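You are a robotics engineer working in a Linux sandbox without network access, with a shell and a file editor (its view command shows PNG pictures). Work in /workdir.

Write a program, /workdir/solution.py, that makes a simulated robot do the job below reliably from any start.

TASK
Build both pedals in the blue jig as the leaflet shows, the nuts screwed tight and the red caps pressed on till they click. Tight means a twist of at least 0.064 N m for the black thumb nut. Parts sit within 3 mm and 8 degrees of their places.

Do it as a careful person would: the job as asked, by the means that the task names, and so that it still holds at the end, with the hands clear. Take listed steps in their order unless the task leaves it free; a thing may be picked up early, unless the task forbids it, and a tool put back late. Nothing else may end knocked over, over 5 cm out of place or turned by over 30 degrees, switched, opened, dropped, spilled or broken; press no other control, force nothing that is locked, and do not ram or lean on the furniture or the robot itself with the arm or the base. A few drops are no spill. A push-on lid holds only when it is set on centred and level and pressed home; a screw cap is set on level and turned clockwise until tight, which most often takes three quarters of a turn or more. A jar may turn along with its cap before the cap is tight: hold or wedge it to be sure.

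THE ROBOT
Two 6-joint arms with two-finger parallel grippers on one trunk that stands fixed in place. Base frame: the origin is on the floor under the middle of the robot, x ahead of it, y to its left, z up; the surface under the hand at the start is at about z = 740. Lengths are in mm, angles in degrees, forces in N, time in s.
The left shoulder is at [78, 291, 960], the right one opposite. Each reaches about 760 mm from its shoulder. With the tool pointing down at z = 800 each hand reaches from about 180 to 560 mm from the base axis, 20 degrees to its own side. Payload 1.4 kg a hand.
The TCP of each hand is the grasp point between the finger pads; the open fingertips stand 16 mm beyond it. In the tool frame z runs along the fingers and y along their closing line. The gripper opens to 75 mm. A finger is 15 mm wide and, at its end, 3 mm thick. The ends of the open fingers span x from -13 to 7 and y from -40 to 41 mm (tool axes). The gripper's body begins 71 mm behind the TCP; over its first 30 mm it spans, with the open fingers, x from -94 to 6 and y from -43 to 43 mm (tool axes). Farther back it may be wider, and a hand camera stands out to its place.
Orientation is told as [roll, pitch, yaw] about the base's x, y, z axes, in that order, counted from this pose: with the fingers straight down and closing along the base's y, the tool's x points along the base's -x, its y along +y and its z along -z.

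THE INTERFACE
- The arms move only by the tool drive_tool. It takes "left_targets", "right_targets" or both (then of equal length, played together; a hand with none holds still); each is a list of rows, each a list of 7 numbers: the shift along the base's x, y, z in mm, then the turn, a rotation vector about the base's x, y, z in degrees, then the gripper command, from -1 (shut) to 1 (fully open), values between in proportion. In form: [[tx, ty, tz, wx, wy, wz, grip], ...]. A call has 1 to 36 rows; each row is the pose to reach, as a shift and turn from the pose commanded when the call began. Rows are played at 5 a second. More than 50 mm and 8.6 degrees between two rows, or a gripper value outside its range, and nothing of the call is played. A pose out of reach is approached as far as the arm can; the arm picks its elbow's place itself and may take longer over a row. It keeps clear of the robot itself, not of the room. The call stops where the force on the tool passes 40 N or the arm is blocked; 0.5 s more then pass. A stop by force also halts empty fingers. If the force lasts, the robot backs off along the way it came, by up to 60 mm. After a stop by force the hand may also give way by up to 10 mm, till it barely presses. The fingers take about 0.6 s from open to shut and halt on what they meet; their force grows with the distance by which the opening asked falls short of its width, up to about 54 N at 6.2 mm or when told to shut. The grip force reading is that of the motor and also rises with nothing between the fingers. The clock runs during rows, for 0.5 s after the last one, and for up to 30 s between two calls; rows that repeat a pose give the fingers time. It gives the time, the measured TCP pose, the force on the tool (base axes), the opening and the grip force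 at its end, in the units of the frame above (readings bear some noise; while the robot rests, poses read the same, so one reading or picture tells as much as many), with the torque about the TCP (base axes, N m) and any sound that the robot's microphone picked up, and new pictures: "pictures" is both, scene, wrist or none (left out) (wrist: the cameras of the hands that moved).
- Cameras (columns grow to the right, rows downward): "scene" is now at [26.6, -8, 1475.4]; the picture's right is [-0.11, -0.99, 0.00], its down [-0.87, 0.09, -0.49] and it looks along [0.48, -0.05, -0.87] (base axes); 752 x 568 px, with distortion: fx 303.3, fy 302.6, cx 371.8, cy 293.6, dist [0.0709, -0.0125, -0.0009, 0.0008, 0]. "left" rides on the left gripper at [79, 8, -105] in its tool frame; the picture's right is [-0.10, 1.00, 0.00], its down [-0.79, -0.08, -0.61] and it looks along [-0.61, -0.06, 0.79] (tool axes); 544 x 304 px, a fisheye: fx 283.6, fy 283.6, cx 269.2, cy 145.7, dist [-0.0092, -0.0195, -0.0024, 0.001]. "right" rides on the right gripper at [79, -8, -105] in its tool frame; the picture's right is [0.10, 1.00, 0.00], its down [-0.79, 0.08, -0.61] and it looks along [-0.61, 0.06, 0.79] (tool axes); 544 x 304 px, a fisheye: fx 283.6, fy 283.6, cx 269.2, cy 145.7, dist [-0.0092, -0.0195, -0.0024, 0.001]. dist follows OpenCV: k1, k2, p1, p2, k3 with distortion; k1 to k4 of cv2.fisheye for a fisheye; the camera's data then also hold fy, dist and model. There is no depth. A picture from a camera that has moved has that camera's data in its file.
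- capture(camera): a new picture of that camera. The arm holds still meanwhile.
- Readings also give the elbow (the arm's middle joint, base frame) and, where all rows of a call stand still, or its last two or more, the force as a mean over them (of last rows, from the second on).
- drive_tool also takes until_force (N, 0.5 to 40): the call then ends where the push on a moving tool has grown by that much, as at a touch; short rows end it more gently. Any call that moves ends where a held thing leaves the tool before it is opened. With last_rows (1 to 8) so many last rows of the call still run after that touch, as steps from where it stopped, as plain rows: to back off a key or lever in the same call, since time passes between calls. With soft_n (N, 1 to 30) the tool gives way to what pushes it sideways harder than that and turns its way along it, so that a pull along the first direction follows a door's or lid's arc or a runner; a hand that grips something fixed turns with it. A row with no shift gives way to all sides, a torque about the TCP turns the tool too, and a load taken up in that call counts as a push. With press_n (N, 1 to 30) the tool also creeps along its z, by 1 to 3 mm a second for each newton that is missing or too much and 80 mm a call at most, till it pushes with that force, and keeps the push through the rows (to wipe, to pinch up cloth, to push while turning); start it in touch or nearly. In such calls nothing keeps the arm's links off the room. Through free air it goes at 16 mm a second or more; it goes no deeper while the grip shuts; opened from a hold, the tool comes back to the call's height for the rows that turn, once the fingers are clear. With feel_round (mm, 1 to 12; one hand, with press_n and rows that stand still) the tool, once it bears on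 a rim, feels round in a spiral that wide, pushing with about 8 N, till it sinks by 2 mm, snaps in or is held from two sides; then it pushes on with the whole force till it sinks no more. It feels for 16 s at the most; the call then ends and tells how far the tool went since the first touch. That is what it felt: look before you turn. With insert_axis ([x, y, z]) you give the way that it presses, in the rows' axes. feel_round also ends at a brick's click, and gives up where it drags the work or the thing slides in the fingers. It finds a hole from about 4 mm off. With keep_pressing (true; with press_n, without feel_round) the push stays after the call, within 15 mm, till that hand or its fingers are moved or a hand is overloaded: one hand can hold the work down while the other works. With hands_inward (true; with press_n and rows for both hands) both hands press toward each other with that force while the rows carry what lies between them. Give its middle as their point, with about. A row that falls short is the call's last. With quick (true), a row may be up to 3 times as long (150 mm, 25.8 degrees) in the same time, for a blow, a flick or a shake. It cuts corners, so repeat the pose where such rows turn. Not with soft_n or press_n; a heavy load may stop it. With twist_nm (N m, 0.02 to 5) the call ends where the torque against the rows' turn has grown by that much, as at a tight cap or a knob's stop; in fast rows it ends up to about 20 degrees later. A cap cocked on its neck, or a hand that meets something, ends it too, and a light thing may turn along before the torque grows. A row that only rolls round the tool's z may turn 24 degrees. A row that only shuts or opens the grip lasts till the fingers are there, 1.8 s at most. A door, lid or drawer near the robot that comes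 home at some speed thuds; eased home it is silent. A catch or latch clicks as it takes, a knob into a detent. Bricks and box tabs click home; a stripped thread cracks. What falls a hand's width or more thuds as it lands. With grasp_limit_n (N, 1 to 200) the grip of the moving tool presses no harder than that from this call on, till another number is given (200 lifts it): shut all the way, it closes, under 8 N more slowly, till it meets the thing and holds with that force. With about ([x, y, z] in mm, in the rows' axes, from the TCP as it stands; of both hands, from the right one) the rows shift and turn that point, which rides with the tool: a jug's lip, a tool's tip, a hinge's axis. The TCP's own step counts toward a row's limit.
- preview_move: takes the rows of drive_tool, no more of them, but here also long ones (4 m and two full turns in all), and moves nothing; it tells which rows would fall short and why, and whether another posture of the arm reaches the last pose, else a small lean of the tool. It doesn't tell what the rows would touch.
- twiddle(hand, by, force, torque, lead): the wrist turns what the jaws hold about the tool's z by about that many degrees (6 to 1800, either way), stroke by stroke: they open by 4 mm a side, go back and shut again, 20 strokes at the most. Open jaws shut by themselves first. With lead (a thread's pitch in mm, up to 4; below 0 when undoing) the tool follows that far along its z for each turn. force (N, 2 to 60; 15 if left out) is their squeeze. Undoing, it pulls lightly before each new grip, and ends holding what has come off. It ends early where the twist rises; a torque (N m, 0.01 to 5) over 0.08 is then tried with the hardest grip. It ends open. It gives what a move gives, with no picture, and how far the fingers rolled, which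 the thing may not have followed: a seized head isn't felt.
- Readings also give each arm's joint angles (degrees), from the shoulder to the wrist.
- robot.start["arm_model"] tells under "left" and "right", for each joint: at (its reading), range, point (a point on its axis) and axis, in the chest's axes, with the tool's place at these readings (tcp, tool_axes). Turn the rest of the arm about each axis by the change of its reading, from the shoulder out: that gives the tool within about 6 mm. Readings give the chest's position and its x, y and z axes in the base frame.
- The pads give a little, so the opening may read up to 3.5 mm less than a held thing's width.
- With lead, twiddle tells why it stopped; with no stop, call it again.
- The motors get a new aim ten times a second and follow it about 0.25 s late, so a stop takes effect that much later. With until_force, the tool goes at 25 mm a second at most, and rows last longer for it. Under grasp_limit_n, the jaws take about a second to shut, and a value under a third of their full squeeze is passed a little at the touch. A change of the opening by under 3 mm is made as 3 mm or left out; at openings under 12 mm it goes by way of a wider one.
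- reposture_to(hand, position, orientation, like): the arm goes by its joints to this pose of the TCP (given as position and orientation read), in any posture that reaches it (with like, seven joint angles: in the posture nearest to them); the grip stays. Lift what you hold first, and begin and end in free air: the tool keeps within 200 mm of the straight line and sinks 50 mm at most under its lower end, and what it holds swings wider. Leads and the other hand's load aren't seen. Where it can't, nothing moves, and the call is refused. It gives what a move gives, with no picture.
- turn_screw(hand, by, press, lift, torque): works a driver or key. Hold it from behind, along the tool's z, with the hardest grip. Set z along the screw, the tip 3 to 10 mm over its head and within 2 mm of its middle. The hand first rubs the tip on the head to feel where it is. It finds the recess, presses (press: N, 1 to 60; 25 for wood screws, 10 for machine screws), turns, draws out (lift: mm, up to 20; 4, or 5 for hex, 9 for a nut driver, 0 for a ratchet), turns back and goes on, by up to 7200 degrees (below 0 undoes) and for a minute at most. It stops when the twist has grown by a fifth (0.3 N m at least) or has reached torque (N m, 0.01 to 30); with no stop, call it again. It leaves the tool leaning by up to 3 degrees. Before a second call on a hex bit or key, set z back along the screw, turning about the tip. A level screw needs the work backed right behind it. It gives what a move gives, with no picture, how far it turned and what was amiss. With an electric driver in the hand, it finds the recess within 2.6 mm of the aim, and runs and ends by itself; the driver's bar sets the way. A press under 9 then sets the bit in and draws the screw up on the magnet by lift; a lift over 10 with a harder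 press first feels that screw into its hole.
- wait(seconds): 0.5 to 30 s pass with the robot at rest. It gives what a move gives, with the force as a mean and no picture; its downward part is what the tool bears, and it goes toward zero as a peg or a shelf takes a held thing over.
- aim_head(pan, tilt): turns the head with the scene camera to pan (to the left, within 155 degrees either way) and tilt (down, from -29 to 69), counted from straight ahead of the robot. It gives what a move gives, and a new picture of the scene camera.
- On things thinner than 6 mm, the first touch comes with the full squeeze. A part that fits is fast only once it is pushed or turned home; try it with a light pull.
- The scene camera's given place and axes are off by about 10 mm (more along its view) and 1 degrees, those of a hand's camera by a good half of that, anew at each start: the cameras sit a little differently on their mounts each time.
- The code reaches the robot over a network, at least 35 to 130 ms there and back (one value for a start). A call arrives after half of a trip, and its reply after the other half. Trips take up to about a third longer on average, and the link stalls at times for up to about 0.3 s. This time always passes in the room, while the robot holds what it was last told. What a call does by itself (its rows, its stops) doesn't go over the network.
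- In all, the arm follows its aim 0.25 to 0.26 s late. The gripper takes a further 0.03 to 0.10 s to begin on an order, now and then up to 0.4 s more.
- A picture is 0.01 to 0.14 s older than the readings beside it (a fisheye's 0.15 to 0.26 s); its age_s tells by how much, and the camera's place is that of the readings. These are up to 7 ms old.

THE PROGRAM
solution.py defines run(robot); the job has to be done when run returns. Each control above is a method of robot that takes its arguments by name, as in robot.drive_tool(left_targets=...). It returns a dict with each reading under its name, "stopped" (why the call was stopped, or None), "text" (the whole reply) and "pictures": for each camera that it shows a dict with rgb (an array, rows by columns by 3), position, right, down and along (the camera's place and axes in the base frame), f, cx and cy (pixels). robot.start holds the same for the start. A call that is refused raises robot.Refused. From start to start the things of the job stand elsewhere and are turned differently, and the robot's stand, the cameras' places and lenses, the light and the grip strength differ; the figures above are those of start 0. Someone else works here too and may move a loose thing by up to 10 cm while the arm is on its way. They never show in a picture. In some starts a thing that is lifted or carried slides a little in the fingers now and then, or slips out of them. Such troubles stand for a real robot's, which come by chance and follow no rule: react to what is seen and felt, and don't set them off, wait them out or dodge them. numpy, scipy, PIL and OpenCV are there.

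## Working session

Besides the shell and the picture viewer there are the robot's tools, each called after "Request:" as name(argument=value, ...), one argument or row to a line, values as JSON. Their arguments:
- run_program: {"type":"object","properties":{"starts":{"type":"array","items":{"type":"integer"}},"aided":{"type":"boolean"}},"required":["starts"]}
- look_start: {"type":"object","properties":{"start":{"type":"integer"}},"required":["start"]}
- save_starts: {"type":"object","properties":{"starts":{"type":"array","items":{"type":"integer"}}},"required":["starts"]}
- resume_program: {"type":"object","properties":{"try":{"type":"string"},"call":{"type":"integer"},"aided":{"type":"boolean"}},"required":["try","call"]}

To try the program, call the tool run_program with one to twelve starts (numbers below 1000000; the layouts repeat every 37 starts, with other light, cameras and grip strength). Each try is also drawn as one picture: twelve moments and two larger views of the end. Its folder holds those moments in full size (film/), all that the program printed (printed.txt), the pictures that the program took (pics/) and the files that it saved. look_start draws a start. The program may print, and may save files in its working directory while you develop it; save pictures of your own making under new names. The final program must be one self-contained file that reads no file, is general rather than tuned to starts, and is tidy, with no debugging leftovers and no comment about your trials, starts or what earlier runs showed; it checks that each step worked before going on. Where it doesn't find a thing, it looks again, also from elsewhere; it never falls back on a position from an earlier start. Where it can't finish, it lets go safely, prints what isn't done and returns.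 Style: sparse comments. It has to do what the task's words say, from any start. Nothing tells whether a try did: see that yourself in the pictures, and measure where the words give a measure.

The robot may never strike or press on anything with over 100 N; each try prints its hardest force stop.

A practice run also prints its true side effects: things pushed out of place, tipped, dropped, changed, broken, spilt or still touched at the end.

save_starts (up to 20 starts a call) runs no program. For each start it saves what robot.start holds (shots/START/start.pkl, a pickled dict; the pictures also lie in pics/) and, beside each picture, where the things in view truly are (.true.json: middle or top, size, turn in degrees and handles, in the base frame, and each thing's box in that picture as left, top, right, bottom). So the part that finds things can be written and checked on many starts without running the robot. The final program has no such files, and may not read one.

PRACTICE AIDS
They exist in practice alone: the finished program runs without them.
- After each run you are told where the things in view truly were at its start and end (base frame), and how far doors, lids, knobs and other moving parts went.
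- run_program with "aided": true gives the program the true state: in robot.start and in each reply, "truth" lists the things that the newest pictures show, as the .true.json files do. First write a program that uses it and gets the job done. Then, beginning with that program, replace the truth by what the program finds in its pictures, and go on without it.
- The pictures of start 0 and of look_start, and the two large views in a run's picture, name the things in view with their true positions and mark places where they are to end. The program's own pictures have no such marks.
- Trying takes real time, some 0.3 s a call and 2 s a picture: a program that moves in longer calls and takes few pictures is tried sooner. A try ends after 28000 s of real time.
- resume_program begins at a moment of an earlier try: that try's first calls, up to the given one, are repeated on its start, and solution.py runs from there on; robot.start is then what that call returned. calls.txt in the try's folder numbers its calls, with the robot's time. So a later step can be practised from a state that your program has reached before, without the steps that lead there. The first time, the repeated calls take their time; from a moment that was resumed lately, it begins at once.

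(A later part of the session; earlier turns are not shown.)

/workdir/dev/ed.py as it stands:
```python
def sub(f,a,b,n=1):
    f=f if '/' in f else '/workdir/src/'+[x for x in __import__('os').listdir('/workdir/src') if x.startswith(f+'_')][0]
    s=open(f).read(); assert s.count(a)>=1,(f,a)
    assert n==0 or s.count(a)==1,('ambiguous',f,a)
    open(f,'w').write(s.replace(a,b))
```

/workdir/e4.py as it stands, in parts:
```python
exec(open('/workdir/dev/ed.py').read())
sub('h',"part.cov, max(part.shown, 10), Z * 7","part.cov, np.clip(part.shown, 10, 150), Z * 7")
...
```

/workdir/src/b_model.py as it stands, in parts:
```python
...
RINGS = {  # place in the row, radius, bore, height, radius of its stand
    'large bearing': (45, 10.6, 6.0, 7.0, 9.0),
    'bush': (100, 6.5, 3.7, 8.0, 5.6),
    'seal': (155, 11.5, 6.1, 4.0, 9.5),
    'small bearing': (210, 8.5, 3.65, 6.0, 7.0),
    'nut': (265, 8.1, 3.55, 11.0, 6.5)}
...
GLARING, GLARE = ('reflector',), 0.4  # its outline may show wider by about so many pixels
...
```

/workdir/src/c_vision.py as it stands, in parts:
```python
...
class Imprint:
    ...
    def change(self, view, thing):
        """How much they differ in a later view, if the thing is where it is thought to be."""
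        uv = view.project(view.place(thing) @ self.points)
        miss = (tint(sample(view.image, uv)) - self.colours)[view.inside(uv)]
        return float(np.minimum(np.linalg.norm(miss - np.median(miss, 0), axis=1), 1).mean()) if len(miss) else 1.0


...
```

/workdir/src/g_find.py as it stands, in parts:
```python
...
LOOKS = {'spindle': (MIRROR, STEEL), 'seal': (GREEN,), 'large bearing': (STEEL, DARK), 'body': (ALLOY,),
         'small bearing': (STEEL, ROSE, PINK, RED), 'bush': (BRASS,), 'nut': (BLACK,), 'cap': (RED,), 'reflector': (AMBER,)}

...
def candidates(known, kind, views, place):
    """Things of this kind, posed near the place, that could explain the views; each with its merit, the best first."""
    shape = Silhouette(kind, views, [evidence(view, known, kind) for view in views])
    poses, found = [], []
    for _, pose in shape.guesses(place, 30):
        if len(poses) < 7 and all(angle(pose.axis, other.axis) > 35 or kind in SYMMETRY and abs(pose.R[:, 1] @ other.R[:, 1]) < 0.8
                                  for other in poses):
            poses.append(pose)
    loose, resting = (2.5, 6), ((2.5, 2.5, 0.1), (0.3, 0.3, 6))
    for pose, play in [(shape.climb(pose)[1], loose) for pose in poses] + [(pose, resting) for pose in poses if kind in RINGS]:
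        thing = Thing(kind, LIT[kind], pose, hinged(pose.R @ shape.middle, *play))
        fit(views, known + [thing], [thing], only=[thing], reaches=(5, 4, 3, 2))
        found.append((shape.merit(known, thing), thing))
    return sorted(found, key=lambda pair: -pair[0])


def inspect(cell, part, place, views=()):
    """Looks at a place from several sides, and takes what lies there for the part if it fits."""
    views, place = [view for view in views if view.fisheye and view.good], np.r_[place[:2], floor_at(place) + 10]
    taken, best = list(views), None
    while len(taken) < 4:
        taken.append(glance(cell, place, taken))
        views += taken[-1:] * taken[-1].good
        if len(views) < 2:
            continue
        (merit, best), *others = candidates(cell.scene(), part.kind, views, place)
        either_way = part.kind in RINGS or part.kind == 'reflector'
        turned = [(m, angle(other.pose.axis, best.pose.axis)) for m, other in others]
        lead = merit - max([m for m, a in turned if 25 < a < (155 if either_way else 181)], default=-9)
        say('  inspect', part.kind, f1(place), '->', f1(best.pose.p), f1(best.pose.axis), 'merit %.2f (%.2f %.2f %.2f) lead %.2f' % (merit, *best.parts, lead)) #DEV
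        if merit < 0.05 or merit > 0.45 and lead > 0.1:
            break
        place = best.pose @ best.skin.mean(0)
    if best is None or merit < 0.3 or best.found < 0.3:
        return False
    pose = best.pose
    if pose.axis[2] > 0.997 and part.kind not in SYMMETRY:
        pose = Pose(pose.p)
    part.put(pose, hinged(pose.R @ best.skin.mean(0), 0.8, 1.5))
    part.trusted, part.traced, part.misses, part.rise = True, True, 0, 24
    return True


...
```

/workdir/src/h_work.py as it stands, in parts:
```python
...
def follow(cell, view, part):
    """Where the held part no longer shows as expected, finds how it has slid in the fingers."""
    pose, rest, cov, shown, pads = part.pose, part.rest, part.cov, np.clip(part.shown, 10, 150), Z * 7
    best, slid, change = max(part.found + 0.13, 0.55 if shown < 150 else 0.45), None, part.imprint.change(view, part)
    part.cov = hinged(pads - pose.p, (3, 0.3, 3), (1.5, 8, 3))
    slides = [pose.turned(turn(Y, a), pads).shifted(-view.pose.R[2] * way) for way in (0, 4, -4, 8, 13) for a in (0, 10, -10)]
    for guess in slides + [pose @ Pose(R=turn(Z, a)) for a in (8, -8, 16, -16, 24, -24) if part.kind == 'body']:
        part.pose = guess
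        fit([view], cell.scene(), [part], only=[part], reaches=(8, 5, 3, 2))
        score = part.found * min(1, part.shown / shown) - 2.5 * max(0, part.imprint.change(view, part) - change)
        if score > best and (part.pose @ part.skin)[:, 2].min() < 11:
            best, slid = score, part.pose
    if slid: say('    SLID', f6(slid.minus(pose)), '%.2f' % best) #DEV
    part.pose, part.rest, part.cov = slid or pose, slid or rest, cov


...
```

```bash
cd /workdir; export OMP_NUM_THREADS=1; python3 - <<'EOF'
exec(open('/workdir/dev/ed.py').read())
sub('g',"'cap': (RED,), 'reflector': (AMBER,)}","'cap': (RED, MAROON),\n         'reflector': (AMBER,)}")
sub('g',"for pose in poses if kind in RINGS]:","for pose in poses if kind != 'body']:")
sub('g',"or best.found < 0.3:","or best.found < (0.42 if part.kind == 'cap' else 0.3):")
sub('h',"    best, slid, change = max(part.found + 0.13, 0.55 if shown < 150 else 0.45), None, part.imprint.change(view, part)\n",
"    best = max(part.found + (0.25 if part.kind in GLARING else 0.13), 0.55 if shown < 150 else 0.45)\n    slid, change = None, part.imprint.change(view, part)\n")
EOF
cat src/a_geometry.py src/c_vision.py
```

```text
import contextlib
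import functools
import itertools

import cv2
import numpy as np
from scipy.spatial import ConvexHull

X, Y, Z = np.eye(3)


def unit(v):
    return v / (np.linalg.norm(v, axis=-1, keepdims=True) + 1e-12)


def rot(w):
    return cv2.Rodrigues(np.asarray(w, float))[0]


def rotvec(R):
    w = np.array([R[2, 1] - R[1, 2], R[0, 2] - R[2, 0], R[1, 0] - R[0, 1]]) / 2
    s, c = np.linalg.norm(w), (np.trace(R) - 1) / 2
    if c < -0.99:
        return cv2.Rodrigues(np.ascontiguousarray(R))[0].ravel()
    return w if s < 1e-9 else w * np.arctan2(s, c) / s


def turn(axis, degrees):
    return rot(np.asarray(axis, float) * np.radians(degrees))


def angle(a, b):
    return float(np.degrees(np.arccos(np.clip(unit(a) @ unit(b), -1, 1))))


def wrap(degrees, period=360):
    return (degrees + period / 2) % period - period / 2


def swing(a, b):
    """The shortest rotation that takes direction a to direction b."""
    return turn(unit(np.cross(a, b)), angle(a, b))


def square(R):
    u, _, v = np.linalg.svd(R)
    return u @ v


def spread(shift, degrees):
    """Covariance of a pose from standard deviations in mm and degrees."""
    return np.diag(np.r_[np.broadcast_to(shift, 3), np.radians(np.broadcast_to(degrees, 3))] ** 2)


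def lever(r):
    """Maps a small motion (shift, turn) about one point to that about a point r away."""
    A = np.eye(6)
    A[:3, 3:] = [[0, r[2], -r[1]], [-r[2], 0, r[0]], [r[1], -r[0], 0]]
    return A


def hinged(r, shift, degrees):
    """Covariance of a pose that turns about a point r away from its origin."""
    return lever(-r) @ spread(shift, degrees) @ lever(-r).T


def both(R):
    return np.kron(np.eye(2), R)


class Pose:
    def __init__(self, p=(0, 0, 0), R=None):
        self.p = np.array(p, float)
        self.R = np.eye(3) if R is None else R

    def __matmul__(self, other):
        if isinstance(other, Pose):
            return Pose(self.p + self.R @ other.p, self.R @ other.R)
        return np.asarray(other, float) @ self.R.T + self.p

    def inv(self):
        return Pose(-self.p @ self.R, self.R.T)

    def local(self, points):
        return (points - self.p) @ self.R

    def moved(self, x):
        return Pose(self.p + x[:3], rot(x[3:]) @ self.R)

    def shifted(self, d):
        return Pose(self.p + d, self.R)

    def turned(self, R, about):
        return Pose(about + R @ (self.p - about), R @ self.R)

    def minus(self, other):
        return np.r_[self.p - other.p, rotvec(self.R @ other.R.T)]

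    @property
    def axis(self):
        return self.R[:, 2]

    @property
    def yaw(self):
        return float(np.degrees(np.arctan2(self.R[1, 0] - self.R[0, 1], self.R[0, 0] + self.R[1, 1])))


class Block:
    """A convex solid, given by its corners."""

    def __init__(self, corners, stuff, seen=True):
        self.corners = np.array(corners, float)
        self.stuff, self.seen = stuff, seen
        hull = ConvexHull(self.corners)
        eq = hull.equations
        self.planes = eq[np.unique(np.round(eq, 4) + 0.0, axis=0, return_index=True)[1]]
        edges = {}
        for i, (face, around) in enumerate(zip(hull.simplices, hull.neighbors)):
            for k, j in enumerate(around):
                if eq[i, :3] @ eq[j, :3] < 0.9999:
                    edges[tuple(sorted(np.delete(face, k)))] = (eq[i], eq[j])
        order = sorted(edges)
        self.ends = self.corners[np.array(order)]
        self.sides = np.array([edges[e] for e in order])
        self.centre = (self.corners.min(0) + self.corners.max(0)) / 2
        self.radius = np.linalg.norm(self.corners - self.centre, axis=1).max()
        self.outlines = {}

    def outline(self, eye, step):
        if step not in self.outlines:
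            span = self.ends[:, 1] - self.ends[:, 0]
            count = np.maximum(1, np.linalg.norm(span, axis=1) / step + 0.13).astype(int)
            edge = np.repeat(np.arange(len(count)), count)
            t = np.concatenate([(np.arange(n) + 0.5) / n for n in count])
            self.outlines[step] = self.ends[edge, 0] + span[edge] * t[:, None], unit(span)[edge], edge
        points, tangents, edge = self.outlines[step]
        return points, tangents, ((self.sides @ np.r_[eye, 1]).max(1) > 0)[edge]

    def cast(self, eye, rays):
        slope = rays @ self.planes[:, :3].T
        slope[np.abs(slope) < 1e-12] = 1e-12
        t = -(self.planes @ np.r_[eye, 1]) / slope
        entry = np.where(slope < 0, t, -np.inf)
        face, near = entry.argmax(1), entry.max(1)
        near[(near > np.where(slope > 0, t, np.inf).min(1)) | (near < 0)] = np.inf
        return near, self.planes[face, :3], np.full(len(rays), self.stuff)

    def distance(self, points):
        out = points @ self.planes[:, :3].T + self.planes[:, 3]
        if len(self.planes) == 6:
            return np.where(out.max(1) > 0, np.linalg.norm(np.maximum(out, 0), axis=1), out.max(1))
        return out.max(1)

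    def skin(self, step):
        return self.outline(self.centre, step)[0]


def box(x, y, z, stuff, seen=True):
    return Block([(a, b, c) for a in x for b in y for c in z], stuff, seen)


def prism(polygon, z, stuff):
    return Block([(a, b, c) for a, b in polygon for c in z], stuff)


def hexagon(flats, x=0.0, y=0.0):
    a = np.radians(np.arange(30, 390, 60))
    return np.c_[np.cos(a), np.sin(a)] * flats / np.sqrt(3) + (x, y)


class Turned:
    """A solid of revolution about z. Its profile runs (r, z[, stuff]) from the bottom outward, up and back in."""

    def __init__(self, profile, stuff, at=(0, 0), seen=True):
        self.at = np.array([at[0], at[1], 0.0])
        self.seen = seen
        self.stuffs = np.array([p[2] if len(p) > 2 else stuff for p in profile[:-1]])
        self.profile = np.array([p[:2] for p in profile], float)
        (self.r0, self.z0), (self.r1, self.z1) = self.profile[:-1].T, self.profile[1:].T
        self.normal = unit(np.c_[self.z1 - self.z0, self.r0 - self.r1])
        self.flat = np.abs(self.z1 - self.z0) < 1e-9
        self.slope = (self.r1 - self.r0) / np.where(self.flat, 1, self.z1 - self.z0)
        self.low, self.high = self.profile[:, 1].min(), self.profile[:, 1].max()
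        self.width = self.profile[:, 0].max()
        self.centre = self.at + Z * (self.low + self.high) / 2
        self.radius = np.hypot(self.width, (self.high - self.low) / 2)
        self.outlines = {}

    def outline(self, eye, step):
        if step not in self.outlines:
            rims = self.profile[:-1] if (self.profile[0] == self.profile[-1]).all() else self.profile
            points, tangents = [], []
            for r, z in rims[rims[:, 0] > 0]:
                a = np.linspace(0, 2 * np.pi, 4 * max(2, int(1.6 * r / step + 0.37)), endpoint=False)
                points.append(np.c_[r * np.cos(a), r * np.sin(a), 0 * a + z])
                tangents.append(np.c_[-np.sin(a), np.cos(a), 0 * a])
            count = np.where(self.flat | (self.z1 < self.z0), 0, (self.z1 - self.z0) / step + 0.63).astype(int)
            k = np.repeat(np.arange(len(count)), count)
            t = np.concatenate([(np.arange(n) + 0.5) / max(n, 1) for n in count])
            self.outlines[step] = np.vstack(points), np.vstack(tangents), k, t
        points, tangents, k, t = self.outlines[step]
        e = eye - self.at
        z = self.z0[k] + t * (self.z1 - self.z0)[k]
        r = self.r0[k] + t * (self.r1 - self.r0)[k]
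        c = (r + self.slope[k] * (e[2] - z)) / (np.hypot(e[0], e[1]) + 1e-9)
        half = np.arccos(np.clip(c, -1, 1))
        a = np.arctan2(e[1], e[0]) + np.r_[half, -half]
        r, z, s = np.tile(r, 2), np.tile(z, 2), np.tile(self.slope[k], 2)
        valid = np.r_[np.ones(len(points), bool), np.tile(np.abs(c) < 1, 2)]
        points = np.vstack([points, np.c_[r * np.cos(a), r * np.sin(a), z]])
        tangents = np.vstack([tangents, unit(np.c_[s * np.cos(a), s * np.sin(a), 1 + 0 * a])])
        return points + self.at, tangents, valid

    def cast(self, eye, rays):
        e = eye - self.at
        dx, dy, dz = rays.T[:, :, None]
        r_eye = self.r0 + self.slope * (e[2] - self.z0)
        a = dx * dx + dy * dy - (self.slope * dz) ** 2 + 1e-12
        b = e[0] * dx + e[1] * dy - r_eye * self.slope * dz
        disc = b * b - a * (e[0] ** 2 + e[1] ** 2 - r_eye ** 2)
        t = (-b - np.sign(self.z1 - self.z0) * np.sqrt(np.maximum(disc, 0))) / a
        t = np.where(self.flat, (self.z0 - e[2]) / (dz + 1e-12), t)
        x, y, z = e[0] + t * dx, e[1] + t * dy, e[2] + t * dz
        r = np.hypot(x, y)
        inside = np.where(self.flat, (r - self.r0) * (r - self.r1) <= 0,
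                          (disc > 0) & ((z - self.z0) * (z - self.z1) <= 0))
        t = np.where(inside & (t > 0), t, np.inf)
        k, i = t.argmin(1), np.arange(len(rays))
        radial = self.normal[k, 0] / (r[i, k] + 1e-9)
        return t[i, k], np.c_[x[i, k] * radial, y[i, k] * radial, self.normal[k, 1]], self.stuffs[k]

    def distance(self, points):
        q = points - self.at
        r, z = np.hypot(q[:, 0], q[:, 1])[:, None], q[:, 2:]
        dr, dz = self.r1 - self.r0, self.z1 - self.z0
        t = np.clip(((r - self.r0) * dr + (z - self.z0) * dz) / (dr * dr + dz * dz), 0, 1)
        gap = np.hypot(r - self.r0 - t * dr, z - self.z0 - t * dz).min(1)
        crossed = ((self.z0 > z) != (self.z1 > z)) & (self.r0 + self.slope * (z - self.z0) > r)
        return np.where(crossed.sum(1) % 2 == 1, -gap, gap)

    def skin(self, step):
        sides = [self.outline(self.centre + 1e4 * d, step) for d in (X, Y)]
        return np.vstack([p[ok] for p, _, ok in sides])


class Thing:
    """A rigid set of solids. With a hand, its pose is told in that hand's tool frame, else in the board's."""

    def __init__(self, kind, solids, pose=None, cov=None):
        self.kind, self.solids = kind, solids
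        self.pose = pose or Pose()
        self.rest, self.cov = self.pose, cov
        self.hand = None
        self.trusted, self.shade = True, 1.0
        self.found, self.shown, self.imprint = 0.0, 0, None
        self.skin = np.vstack([solid.skin(3 if solid.radius < 100 else 12) for solid in solids])

    def put(self, pose, cov, hand=None):
        """Pictures may then move the thing from this pose as far as `cov` allows."""
        self.pose = self.rest = pose
        self.cov, self.hand = cov, hand


class Part(Thing):
    """A part of a pedal. While it is not trusted, its pose only tells where it was last."""

    def __init__(self, kind, place=None):
        super().__init__(kind, SHAPES[kind], None if place is None else Pose(place), spread((0.3, 0.3, 0.2), 0.6))
        self.trusted = self.traced = place is not None
        self.rise = 16 if kind in RINGS else 24  # lifted by this much, it is free
        self.seat, self.misses, self.pushes, self.tried, self.shunned = None, 0, 0, [], []
        self.waiting = self.stuck = self.snapped = self.threaded = self.done = False


class View:
    """A picture with its lens. The camera sits at `mount` on a carrier (tool or head) that stands at `pose`."""

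    def __init__(self, picture, pose, mount=None, cov=None, hand=None):
        self.rgb = picture['rgb']
        self.f = np.array([picture['f'], picture.get('fy', picture['f'])])
        self.c = np.array([picture['cx'], picture['cy']])
        self.dist = np.array(picture.get('dist', np.zeros(5)), float)
        self.fisheye = picture.get('model') == 'fisheye'
        self.pose, self.mount, self.cov, self.hand = pose, mount or Pose(), cov, hand
        self.image = self.rgb.astype(np.float32)
        self.light = (self.image / 255) ** GAMMA
        self.size = np.array(self.rgb.shape[1::-1])
        self.cast = np.zeros(3)
        self.riders = []
        self.slopes = {}

    @property
    def camera(self):
        return self.pose @ self.mount

    def pixels(self, q):
        d = self.dist
        if self.fisheye:
            r = np.hypot(q[..., 0], q[..., 1]) + 1e-9
            t = np.arctan2(r, q[..., 2])
            s = np.minimum(t * t, 2.0)
            t = t * (1 + s * (d[0] + s * (d[1] + s * (d[2] + s * d[3]))))
            return q[..., :2] * (t / r)[..., None] * self.f + self.c
        m = q[..., :2] / np.maximum(q[..., 2:], 1e-3)
        return self.bend(m) * self.f + self.c

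    def bend(self, m):
        k1, k2, p1, p2, k3 = self.dist
        x, y = m[..., 0], m[..., 1]
        s = np.minimum(x * x + y * y, 3.0)
        k = 1 + s * (k1 + s * (k2 + s * k3))
        return np.stack([x * k + 2 * p1 * x * y + p2 * (s + 2 * x * x),
                         y * k + 2 * p2 * x * y + p1 * (s + 2 * y * y)], -1)

    def project(self, points):
        return self.pixels(self.camera.local(np.asarray(points, float)))

    def rays(self, uv):
        m, d = (np.asarray(uv, float) - self.c) / self.f, self.dist
        if self.fisheye:
            t = seen = np.hypot(m[..., 0], m[..., 1]) + 1e-12
            for _ in range(8):
                s = np.minimum(t * t, 2.0)
                t = seen / (1 + s * (d[0] + s * (d[1] + s * (d[2] + s * d[3]))))
            q = np.concatenate([m * (np.sin(t) / seen)[..., None], np.cos(t)[..., None]], -1)
        else:
            flat = m
            for _ in range(8):
                flat = flat + m - self.bend(flat)
            q = unit(np.concatenate([flat, np.ones_like(flat[..., :1])], -1))
        return q @ self.camera.R.T

    def at_height(self, uv, z):
        eye, rays = self.camera.p, self.rays(uv)
        return eye + rays * ((z - eye[2]) / np.minimum(rays[..., 2], -1e-3))[..., None]

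    def inside(self, uv, margin=3):
        ok = ((uv > margin) & (uv < self.size - 1 - margin)).all(-1)
        return ok & (np.linalg.norm((uv - self.c) / self.f, axis=-1) < (0.97 if self.fisheye else 1.6))

    def place(self, thing):
        return self.pose @ thing.pose if thing.hand is not None and thing.hand is self.hand else where(thing)

    def gradients(self, blur):
        if blur not in self.slopes:
            soft = cv2.GaussianBlur(tint(self.image).astype(np.float32), (0, 0), blur)
            self.slopes[blur] = np.concatenate(np.gradient(soft, axis=(1, 0)), -1) * 2.5 * np.hypot(blur, 1)
        return self.slopes[blur]


def where(thing):
    return thing.pose if thing.hand is None else thing.hand.pose @ thing.pose


GAMMA = 2.2
OPPONENT = np.array([[0.3, 0.45, 0.25], [1.3, -1.3, 0], [0.65, 0.65, -1.3]])


def tint(rgb):
    """Brightness and two hues, on a log scale."""
    return np.log(rgb + 12.0) @ OPPONENT.T


def sample(image, uv):
    uv = np.asarray(uv, np.float32)
    flat = uv.reshape(-1, 2)
    x, y = np.clip(flat, 0, np.array(image.shape[1::-1]) - 1.001).T
    i, j = y.astype(int), x.astype(int)
    a, b = (x - j)[:, None], (y - i)[:, None]
    image = image.reshape(image.shape[0], image.shape[1], -1)
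    out = (image[i, j] * (1 - a) + image[i, j + 1] * a) * (1 - b) + (image[i + 1, j] * (1 - a) + image[i + 1, j + 1] * a) * b
    return out.reshape(uv.shape[:-1] + image.shape[2:])


def trace(view, things, rays):
    """Depth, expected colour, stuff and owner of what each ray meets first."""
< truncated lines 377-378 >
... up = np.full(len(rays), np.inf), np.zeros(len(rays))
    stuff, owner = np.zeros(len(rays), int), np.full(len(rays), -1)
    for n, thing in enumerate(things):
        pose = view.place(thing)
        e = pose.local(eye)
        for solid in thing.solids:
            to = pose.R @ (solid.centre - e)
            far = to @ to - solid.radius ** 2
            i = np.flatnonzero(rays @ to > np.sqrt(far)) if far > 0 else np.arange(len(rays))
            if len(i):
                t, normal, s = solid.cast(e, rays[i] @ pose.R)
                hit = t < depth[i]
                i = i[hit]
                depth[i], up[i], stuff[i], owner[i] = t[hit], normal[hit] @ pose.R[2], s[hit], n
    light, shade = np.clip(up, 0, 1)[:, None], np.array([thing.shade for thing in things] + [1.0])[owner, None]
    return depth, (COLOURS[stuff, 0] * light + COLOURS[stuff, 1] * (1 - light)) * shade, stuff, owner


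class Edges:
    """The edges that a view should show: where, which way, and the colours expected on their two sides."""

    FIELDS = 'owner solid index step local points uv normal first second sure outward'.split()

    def __init__(self, view, things, only=None, spacing=4.0, faint=0.2):
        camera, parts = view.camera, []
        for n, thing in enumerate(things):
            if not thing.trusted if only is None else thing not in only:
                continue
            pose = view.place(thing)
            eye = pose.local(camera.p)
            ahead = camera.axis @ pose.R
            for k, solid in enumerate(thing.solids):
                to = solid.centre - eye
                if solid.seen and to @ ahead > 0.35 * np.linalg.norm(to) - 1.4 * solid.radius:
                    reach = max(np.linalg.norm(to), 0.9 * solid.radius)
                    step = 1.5 ** np.round(np.log(spacing * reach / view.f[0]) / np.log(1.5))
                    step *= 2 if solid.radius > 100 else 1
                    local, tangents, ok = solid.outline(eye, step)
                    i = np.flatnonzero(ok)
                    parts.append((0 * i + n, 0 * i + k, i, 0 * i + step, local[i], pose @ local[i], tangents[i] @ pose.R.T))
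        parts = parts or [(np.zeros(0, int),) * 4 + (np.zeros((0, 3)),) * 3]
        self.owner, self.solid, self.index, self.step, self.local, self.points, tangents = map(np.concatenate, zip(*parts))
        self.uv = view.project(self.points)
        along = view.project(self.points + 0.1 * tangents) - self.uv
        self.normal = unit(along)[:, ::-1] * (1, -1)
        reach = np.linalg.norm(self.points - camera.p, axis=1)
        self.keep(view.inside(self.uv) & (np.linalg.norm(along, axis=1) * reach > 0.015 * view.f[0]))
        reach = np.linalg.norm(self.points - camera.p, axis=1)
        offsets = np.array([-1.6, -0.25, 0.25, 1.6])[:, None, None]
        rays = view.rays(self.uv + offsets * self.normal).reshape(-1, 3)
        depth, colour, stuff, owner = (a.reshape((4, -1) + a.shape[1:]) for a in trace(view, things, rays))
        colour = tint(colour)
        self.first, self.second = colour[0], colour[3]
        self.sure = ~np.isin(stuff[[0, 3]].T, (OTHER, MIRROR))
        slack = 1.0 + reach / view.f[0]
        visible = (depth[1:3].max(0) > reach - slack) & (depth[1:3].min(0) > reach - 4 * slack)
        visible &= (owner[1] == self.owner) | (owner[2] == self.owner)
        self.outward = 1.0 * (owner[1] == self.owner) - (owner[2] == self.owner)
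        contrast = np.linalg.norm(colour[2] - colour[1], axis=1)
        clean = np.linalg.norm(colour[0] - colour[1], axis=1) + np.linalg.norm(colour[3] - colour[2], axis=1) < 0.6 * contrast
        self.keep(visible & clean & ((contrast > faint) | ~self.sure.all(1)) & self.sure.any(1))

    def keep(self, mask):
        for name in self.FIELDS:
            if hasattr(self, name):
                setattr(self, name, getattr(self, name)[mask])

    def find(self, view, reach):
        """Looks across each edge; gives how far off it shows (px) and how well it matches (0 to 1)."""
        s = np.arange(-reach - 2.5, reach + 2.6, 0.5)
        line = self.uv[:, None] + s[:, None] * self.normal[:, None]
        aside = self.normal[:, None, ::-1] * (0.9, -0.9)
        rgb = (sample(view.image, line) + sample(view.image, line + aside) + sample(view.image, line - aside)) / 3
        colour = tint(rgb) - view.cast
        before, after = colour[:, :-8], colour[:, 8:]
        light = sum(sample(view.light, line + k * aside) for k in (-1, 0, 1)) / 3
        jump = after - before
        size = np.linalg.norm(jump, axis=2)
        expected = np.where(self.sure[:, 1:, None], self.second[:, None], after) - np.where(self.sure[:, :1, None], self.first[:, None], before)
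        score = np.maximum(0, (unit(jump) * unit(expected)).sum(2)) ** 2 * size / (size + 0.3 * np.linalg.norm(expected, axis=2) + 0.06)
        for seen, wanted, sure in ((before, self.first, self.sure[:, :1]), (after, self.second, self.sure[:, 1:])):
            miss = (((seen - wanted[:, None]) / (0.9, 0.4, 0.4)) ** 2).sum(2) / (1 + 0.25 * (expected ** 2).sum(2))
            score = score * np.where(sure, 1 / (1 + 0.5 * miss), 0.8)
        way = (light[:, 8:] - light[:, :-8]) / (light[:, 8:] + light[:, :-8] + 0.004)
        whole = ((light[:, 8:] - light[:, :-8]) * way).sum(2)
        rise = light[:, 3:] - light[:, :-3]
        rise = (rise[:, 1:] + rise[:, :-1]) / 2
        left, middle, right = ((rise[:, k:k + size.shape[1]] * way).sum(2) for k in (1, 2, 3))
        peak = (middle >= left) & (middle > right) & (middle > 0.25 * whole)
        s = s[4:-4]
        best = (score * peak * np.exp(-0.5 * (s / (0.9 * reach)) ** 2)).argmax(1)
        i = np.arange(len(best)), best
        fine = 0.25 * (left[i] - right[i]) / np.minimum(left[i] - 2 * middle[i] + right[i], -1e-6)
        return s[best] + np.clip(fine, -0.25, 0.25), (score * peak)[i]


class Pattern:
    """The pixels inside a thing's outline, set against how it should look. Each counts like a faint point of an edge."""

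    def __init__(self, view, things, thing, blur):
        outline = view.project(view.place(thing) @ thing.skin)
        corner = np.floor(outline.min(0)) - 1
        size = np.clip(np.ceil(outline.max(0)) + 2 - corner, 4, 70).astype(int)
        uv = corner + np.stack(np.meshgrid(*map(np.arange, size)), -1)
        fine = uv + 0.25 * np.array([(1, 1), (1, -1), (-1, 1), (-1, -1)])[:, None, None]
        depth, colour, _, owner = trace(view, things, view.rays(fine.reshape(-1, 2)))
        own = owner == things.index(thing)
        layers = np.c_[own, np.where(own, depth, 0), own[:, None] * colour ** GAMMA].reshape(4, *size[::-1], 5).mean(0)
        layers = cv2.GaussianBlur(layers, (0, 0), 0.8)
        inner, layers = (layers[..., 0] > 0.85) & view.inside(uv), layers / (layers[..., :1] + 1e-6)
        pair = np.concatenate([tint(layers[..., 2:] ** (1 / GAMMA))[..., :2], tint(sample(view.image, uv))[..., :2]], -1)
        if blur:
            cover = cv2.GaussianBlur(1.0 * inner, (0, 0), blur) + 1e-6
            pair = cv2.GaussianBlur(pair * inner[..., None], (0, 0), blur) / cover[..., None]
        slope = np.stack(np.gradient(pair[..., 0], axis=(1, 0)), -1)[inner]
        wanted, seen = np.split(pair[inner] - pair[inner].sum(0) / max(inner.sum(), 1), 2, axis=1)
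        self.uv, self.normal, self.owner = uv[inner], unit(slope), np.full(len(slope), things.index(thing))
        self.points = view.camera.p + view.rays(self.uv) * layers[inner, 1:2]
        alike = (unit(wanted.T) * unit(seen.T)).sum(1) * min(1, len(seen) / 150)
        self.likeness = float(alike @ (0.25, 0.75))
        self.both = alike #DEV
        gain = np.clip(np.linalg.norm(seen[:, 0]) / (np.linalg.norm(wanted[:, 0]) + 1e-6), 0.5, 2)
        slope = np.linalg.norm(slope, axis=1) + 1e-6
        self.miss, self.weight = (wanted - seen / gain)[:, 0] / slope, 2 * slope ** 2 * max(alike[0], 0)


def image_motion(view, edges, things, free):
    """How each edge point moves in the picture (2 x n) for small motions of the free views and things."""
    camera = view.camera
    q = camera.local(edges.points)
    slope = np.stack([view.pixels(q + 0.01 * d) - edges.uv for d in np.eye(3)], -1) * 100 @ camera.R.T
    J = np.zeros((len(q), 2, 6 * len(free)))
    riding = np.array([t.hand is not None and t.hand is view.hand for t in things])[edges.owner]
    for k, item in enumerate(free):
        if item is view:
            i, sign, origin, axes = ~riding, -1, view.pose.p, np.eye(3)
        elif item in things:
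            i, sign, origin = edges.owner == things.index(item), 1, view.place(item).p
            axes = view.place(item).R @ item.pose.R.T
        else:
            continue
        arm = (edges.points[i] - origin)[:, None]
        J[i, :, 6 * k:6 * k + 6] = sign * np.concatenate([slope[i] @ axes, np.cross(arm, slope[i]) @ axes], -1)
    return J


def search(view, things, item, only=None, bright=False, count=700):
    """Coarse placing of a view or a thing within its uncertainty, by trying many poses on a blurred picture."""
    edges = Edges(view, things, only, spacing=6, faint=0.35)
    if len(edges.uv) < 12:
        return
    rng = np.random.default_rng(1)
    edges.keep(rng.permutation(len(edges.uv))[:350])
    J = image_motion(view, edges, things, [item])
    known = edges.sure.all(1) | bright
    jump = edges.second - edges.first
    wanted = (edges.normal[:, :, None] * (unit(jump) / np.clip(0.6 * np.linalg.norm(jump, axis=1), 0.3, 0.8)[:, None])[:, None])
    wanted = (wanted.reshape(-1, 6) * known[:, None]).astype(np.float32)
    information = np.linalg.inv(item.cov)
    mean, cov = np.zeros(6), item.cov
    size = np.sqrt(np.einsum('nia,ab,nib->n', J, cov, J).mean())
    for blur in [b for b in (8, 8, 5, 5, 3, 3, 2, 1.5) if b < max(size, 2.1)]:
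        tries = mean + rng.standard_normal((count, 6)) @ np.linalg.cholesky(cov).T
        uv = np.clip(edges.uv + (tries @ J.reshape(-1, 6).T).reshape(count, -1, 2) + 0.5, 0, view.size - 1).astype(int)
        match = np.einsum('tnc,nc->tn', view.gradients(blur)[uv[..., 1], uv[..., 0]], wanted)
        score = np.clip(match, -0.3, 1).sum(1) / max(known.sum(), 20) - 0.002 * np.einsum('ta,ab,tb->t', tries, information, tries)
        elite = tries[np.argsort(-score)[:count // 20]]
        mean, cov = elite.mean(0), 1.3 * np.cov(elite.T) + 0.03 * cov
    item.pose = item.pose.moved(mean)


def fit(views, things, free, only=None, reaches=(6, 3, 2), start=None, noise=0.55):
    """Moves the free views and things till their edges lie on the pictures'. Gives each thing's share of edges found."""
    start = start or [item.pose for item in free]
    prior = np.eye(6 * len(free) + 1) / GLARE ** 2
    for k, item in enumerate(free):
        prior[6 * k:6 * k + 6, 6 * k:6 * k + 6] = np.linalg.inv(item.cov)
    for reach in reaches:
        rows, misses, weights, owners, swell = [], [], [], [], []
        for view in views:
            scene = things + view.riders
            edges = Edges(view, scene, only)
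            miss, weight = edges.find(view, reach)
            rows.append(np.einsum('ni,nia->na', edges.normal, image_motion(view, edges, scene, free)))
            misses.append(miss)
            weights.append(np.clip((weight - 0.08) / 0.35, 0, 1))
            owners += [scene[n] for n in edges.owner]
            swell.append(edges.outward * np.array([thing.kind in GLARING for thing in scene])[edges.owner])
            view.edges, view.miss, view.weight = edges, miss, weights[-1]
        count, likeness = len(owners), {}
        for view, thing in itertools.product(views, [item for item in free if item in things and item.kind in PATTERNED]):
            scene = things + view.riders
            pattern = Pattern(view, scene, thing, max(reach - 3, 0) / 2.5)
            rows.append(np.einsum('ni,nia->na', pattern.normal, image_motion(view, pattern, scene, free)))
            misses.append(pattern.miss)
            weights.append(pattern.weight)
            swell.append(0 * pattern.miss)
            likeness.setdefault(thing, []).append(pattern.likeness)
            thing.both = pattern.both #DEV
        J, miss, weight = np.c_[np.vstack(rows), np.concatenate(swell)], np.concatenate(misses), np.concatenate(weights)
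        offset = np.concatenate([item.pose.minus(first) for item, first in zip(free, start)] + [np.zeros(1)])
        x = np.zeros(len(offset))
        for scale in np.geomspace(reach, max(0.6, reach / 4), 6):
            w = weight / (1 + ((miss - J @ x) / scale) ** 2) ** 2 / noise ** 2
            information = prior + (J.T * w) @ J
            x = np.linalg.solve(information, J.T @ (w * miss) - prior @ offset)
        for k, item in enumerate(free):
            item.pose = item.pose.moved(x[6 * k:6 * k + 6])
    cov = np.linalg.inv(information)
    fit.swell = x[-1] #DEV
    for k, item in enumerate(free):
        item.fitted = cov[6 * k:6 * k + 6, 6 * k:6 * k + 6]
    found = (np.minimum(1, 2 * weight) * (np.abs(miss - J @ x) < 1.0))[:count]
    tally = {}
    for thing, f in zip(owners, found):
        tally.setdefault(thing, []).append(f)
    for thing in things + [r for view in views for r in view.riders]:
        thing.shown = len(tally.get(thing, ()))
        share = float(np.mean(tally.get(thing, 0.0)))
        thing.found = share + (1 - share) * max(0, max(likeness.get(thing, [0])) - 0.25)
        thing.dbg = share, max(likeness.get(thing, [0])) #DEV
    return float(found.mean()) if len(found) else 0.0


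class Imprint:
    """The colours that a view shows on a thing's surface."""

    def __init__(self, view, things, thing):
        outline = np.clip(view.project(view.place(thing) @ thing.skin), 0, view.size)
        uv = np.stack(np.meshgrid(*np.linspace(outline.min(0), outline.max(0), 40).T), -1).reshape(-1, 2)
        rays = view.rays(uv)
        depth, _, _, owner = trace(view, things + view.riders, rays)
        own = (owner == things.index(thing)) & view.inside(uv)
        self.points = view.place(thing).local(view.camera.p + rays[own] * depth[own, None])
        self.colours = tint(sample(view.image, uv[own]))

    def change(self, view, thing):
        """How much they differ in a later view, if the thing is where it is thought to be."""
        uv = view.project(view.place(thing) @ self.points)
        miss = (tint(sample(view.image, uv)) - self.colours)[view.inside(uv)]
        return float(np.minimum(np.linalg.norm(miss - np.median(miss, 0), axis=1), 1).mean()) if len(miss) else 1.0


def balance(view, things):
    """Finds the picture's colour cast from the wood of the board."""
    uv = np.stack(np.meshgrid(*(np.arange(8, n, 14.0) for n in view.size)), -1).reshape(-1, 2)
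    _, colour, stuff, _ = trace(view, things + view.riders, view.rays(uv))
    wood = (stuff == WOOD) & view.inside(uv)
    if wood.sum() > 25:
        view.cast = np.median(tint(sample(view.image, uv[wood])) - tint(colour[wood]), 0)
    return wood.sum() > 25
```

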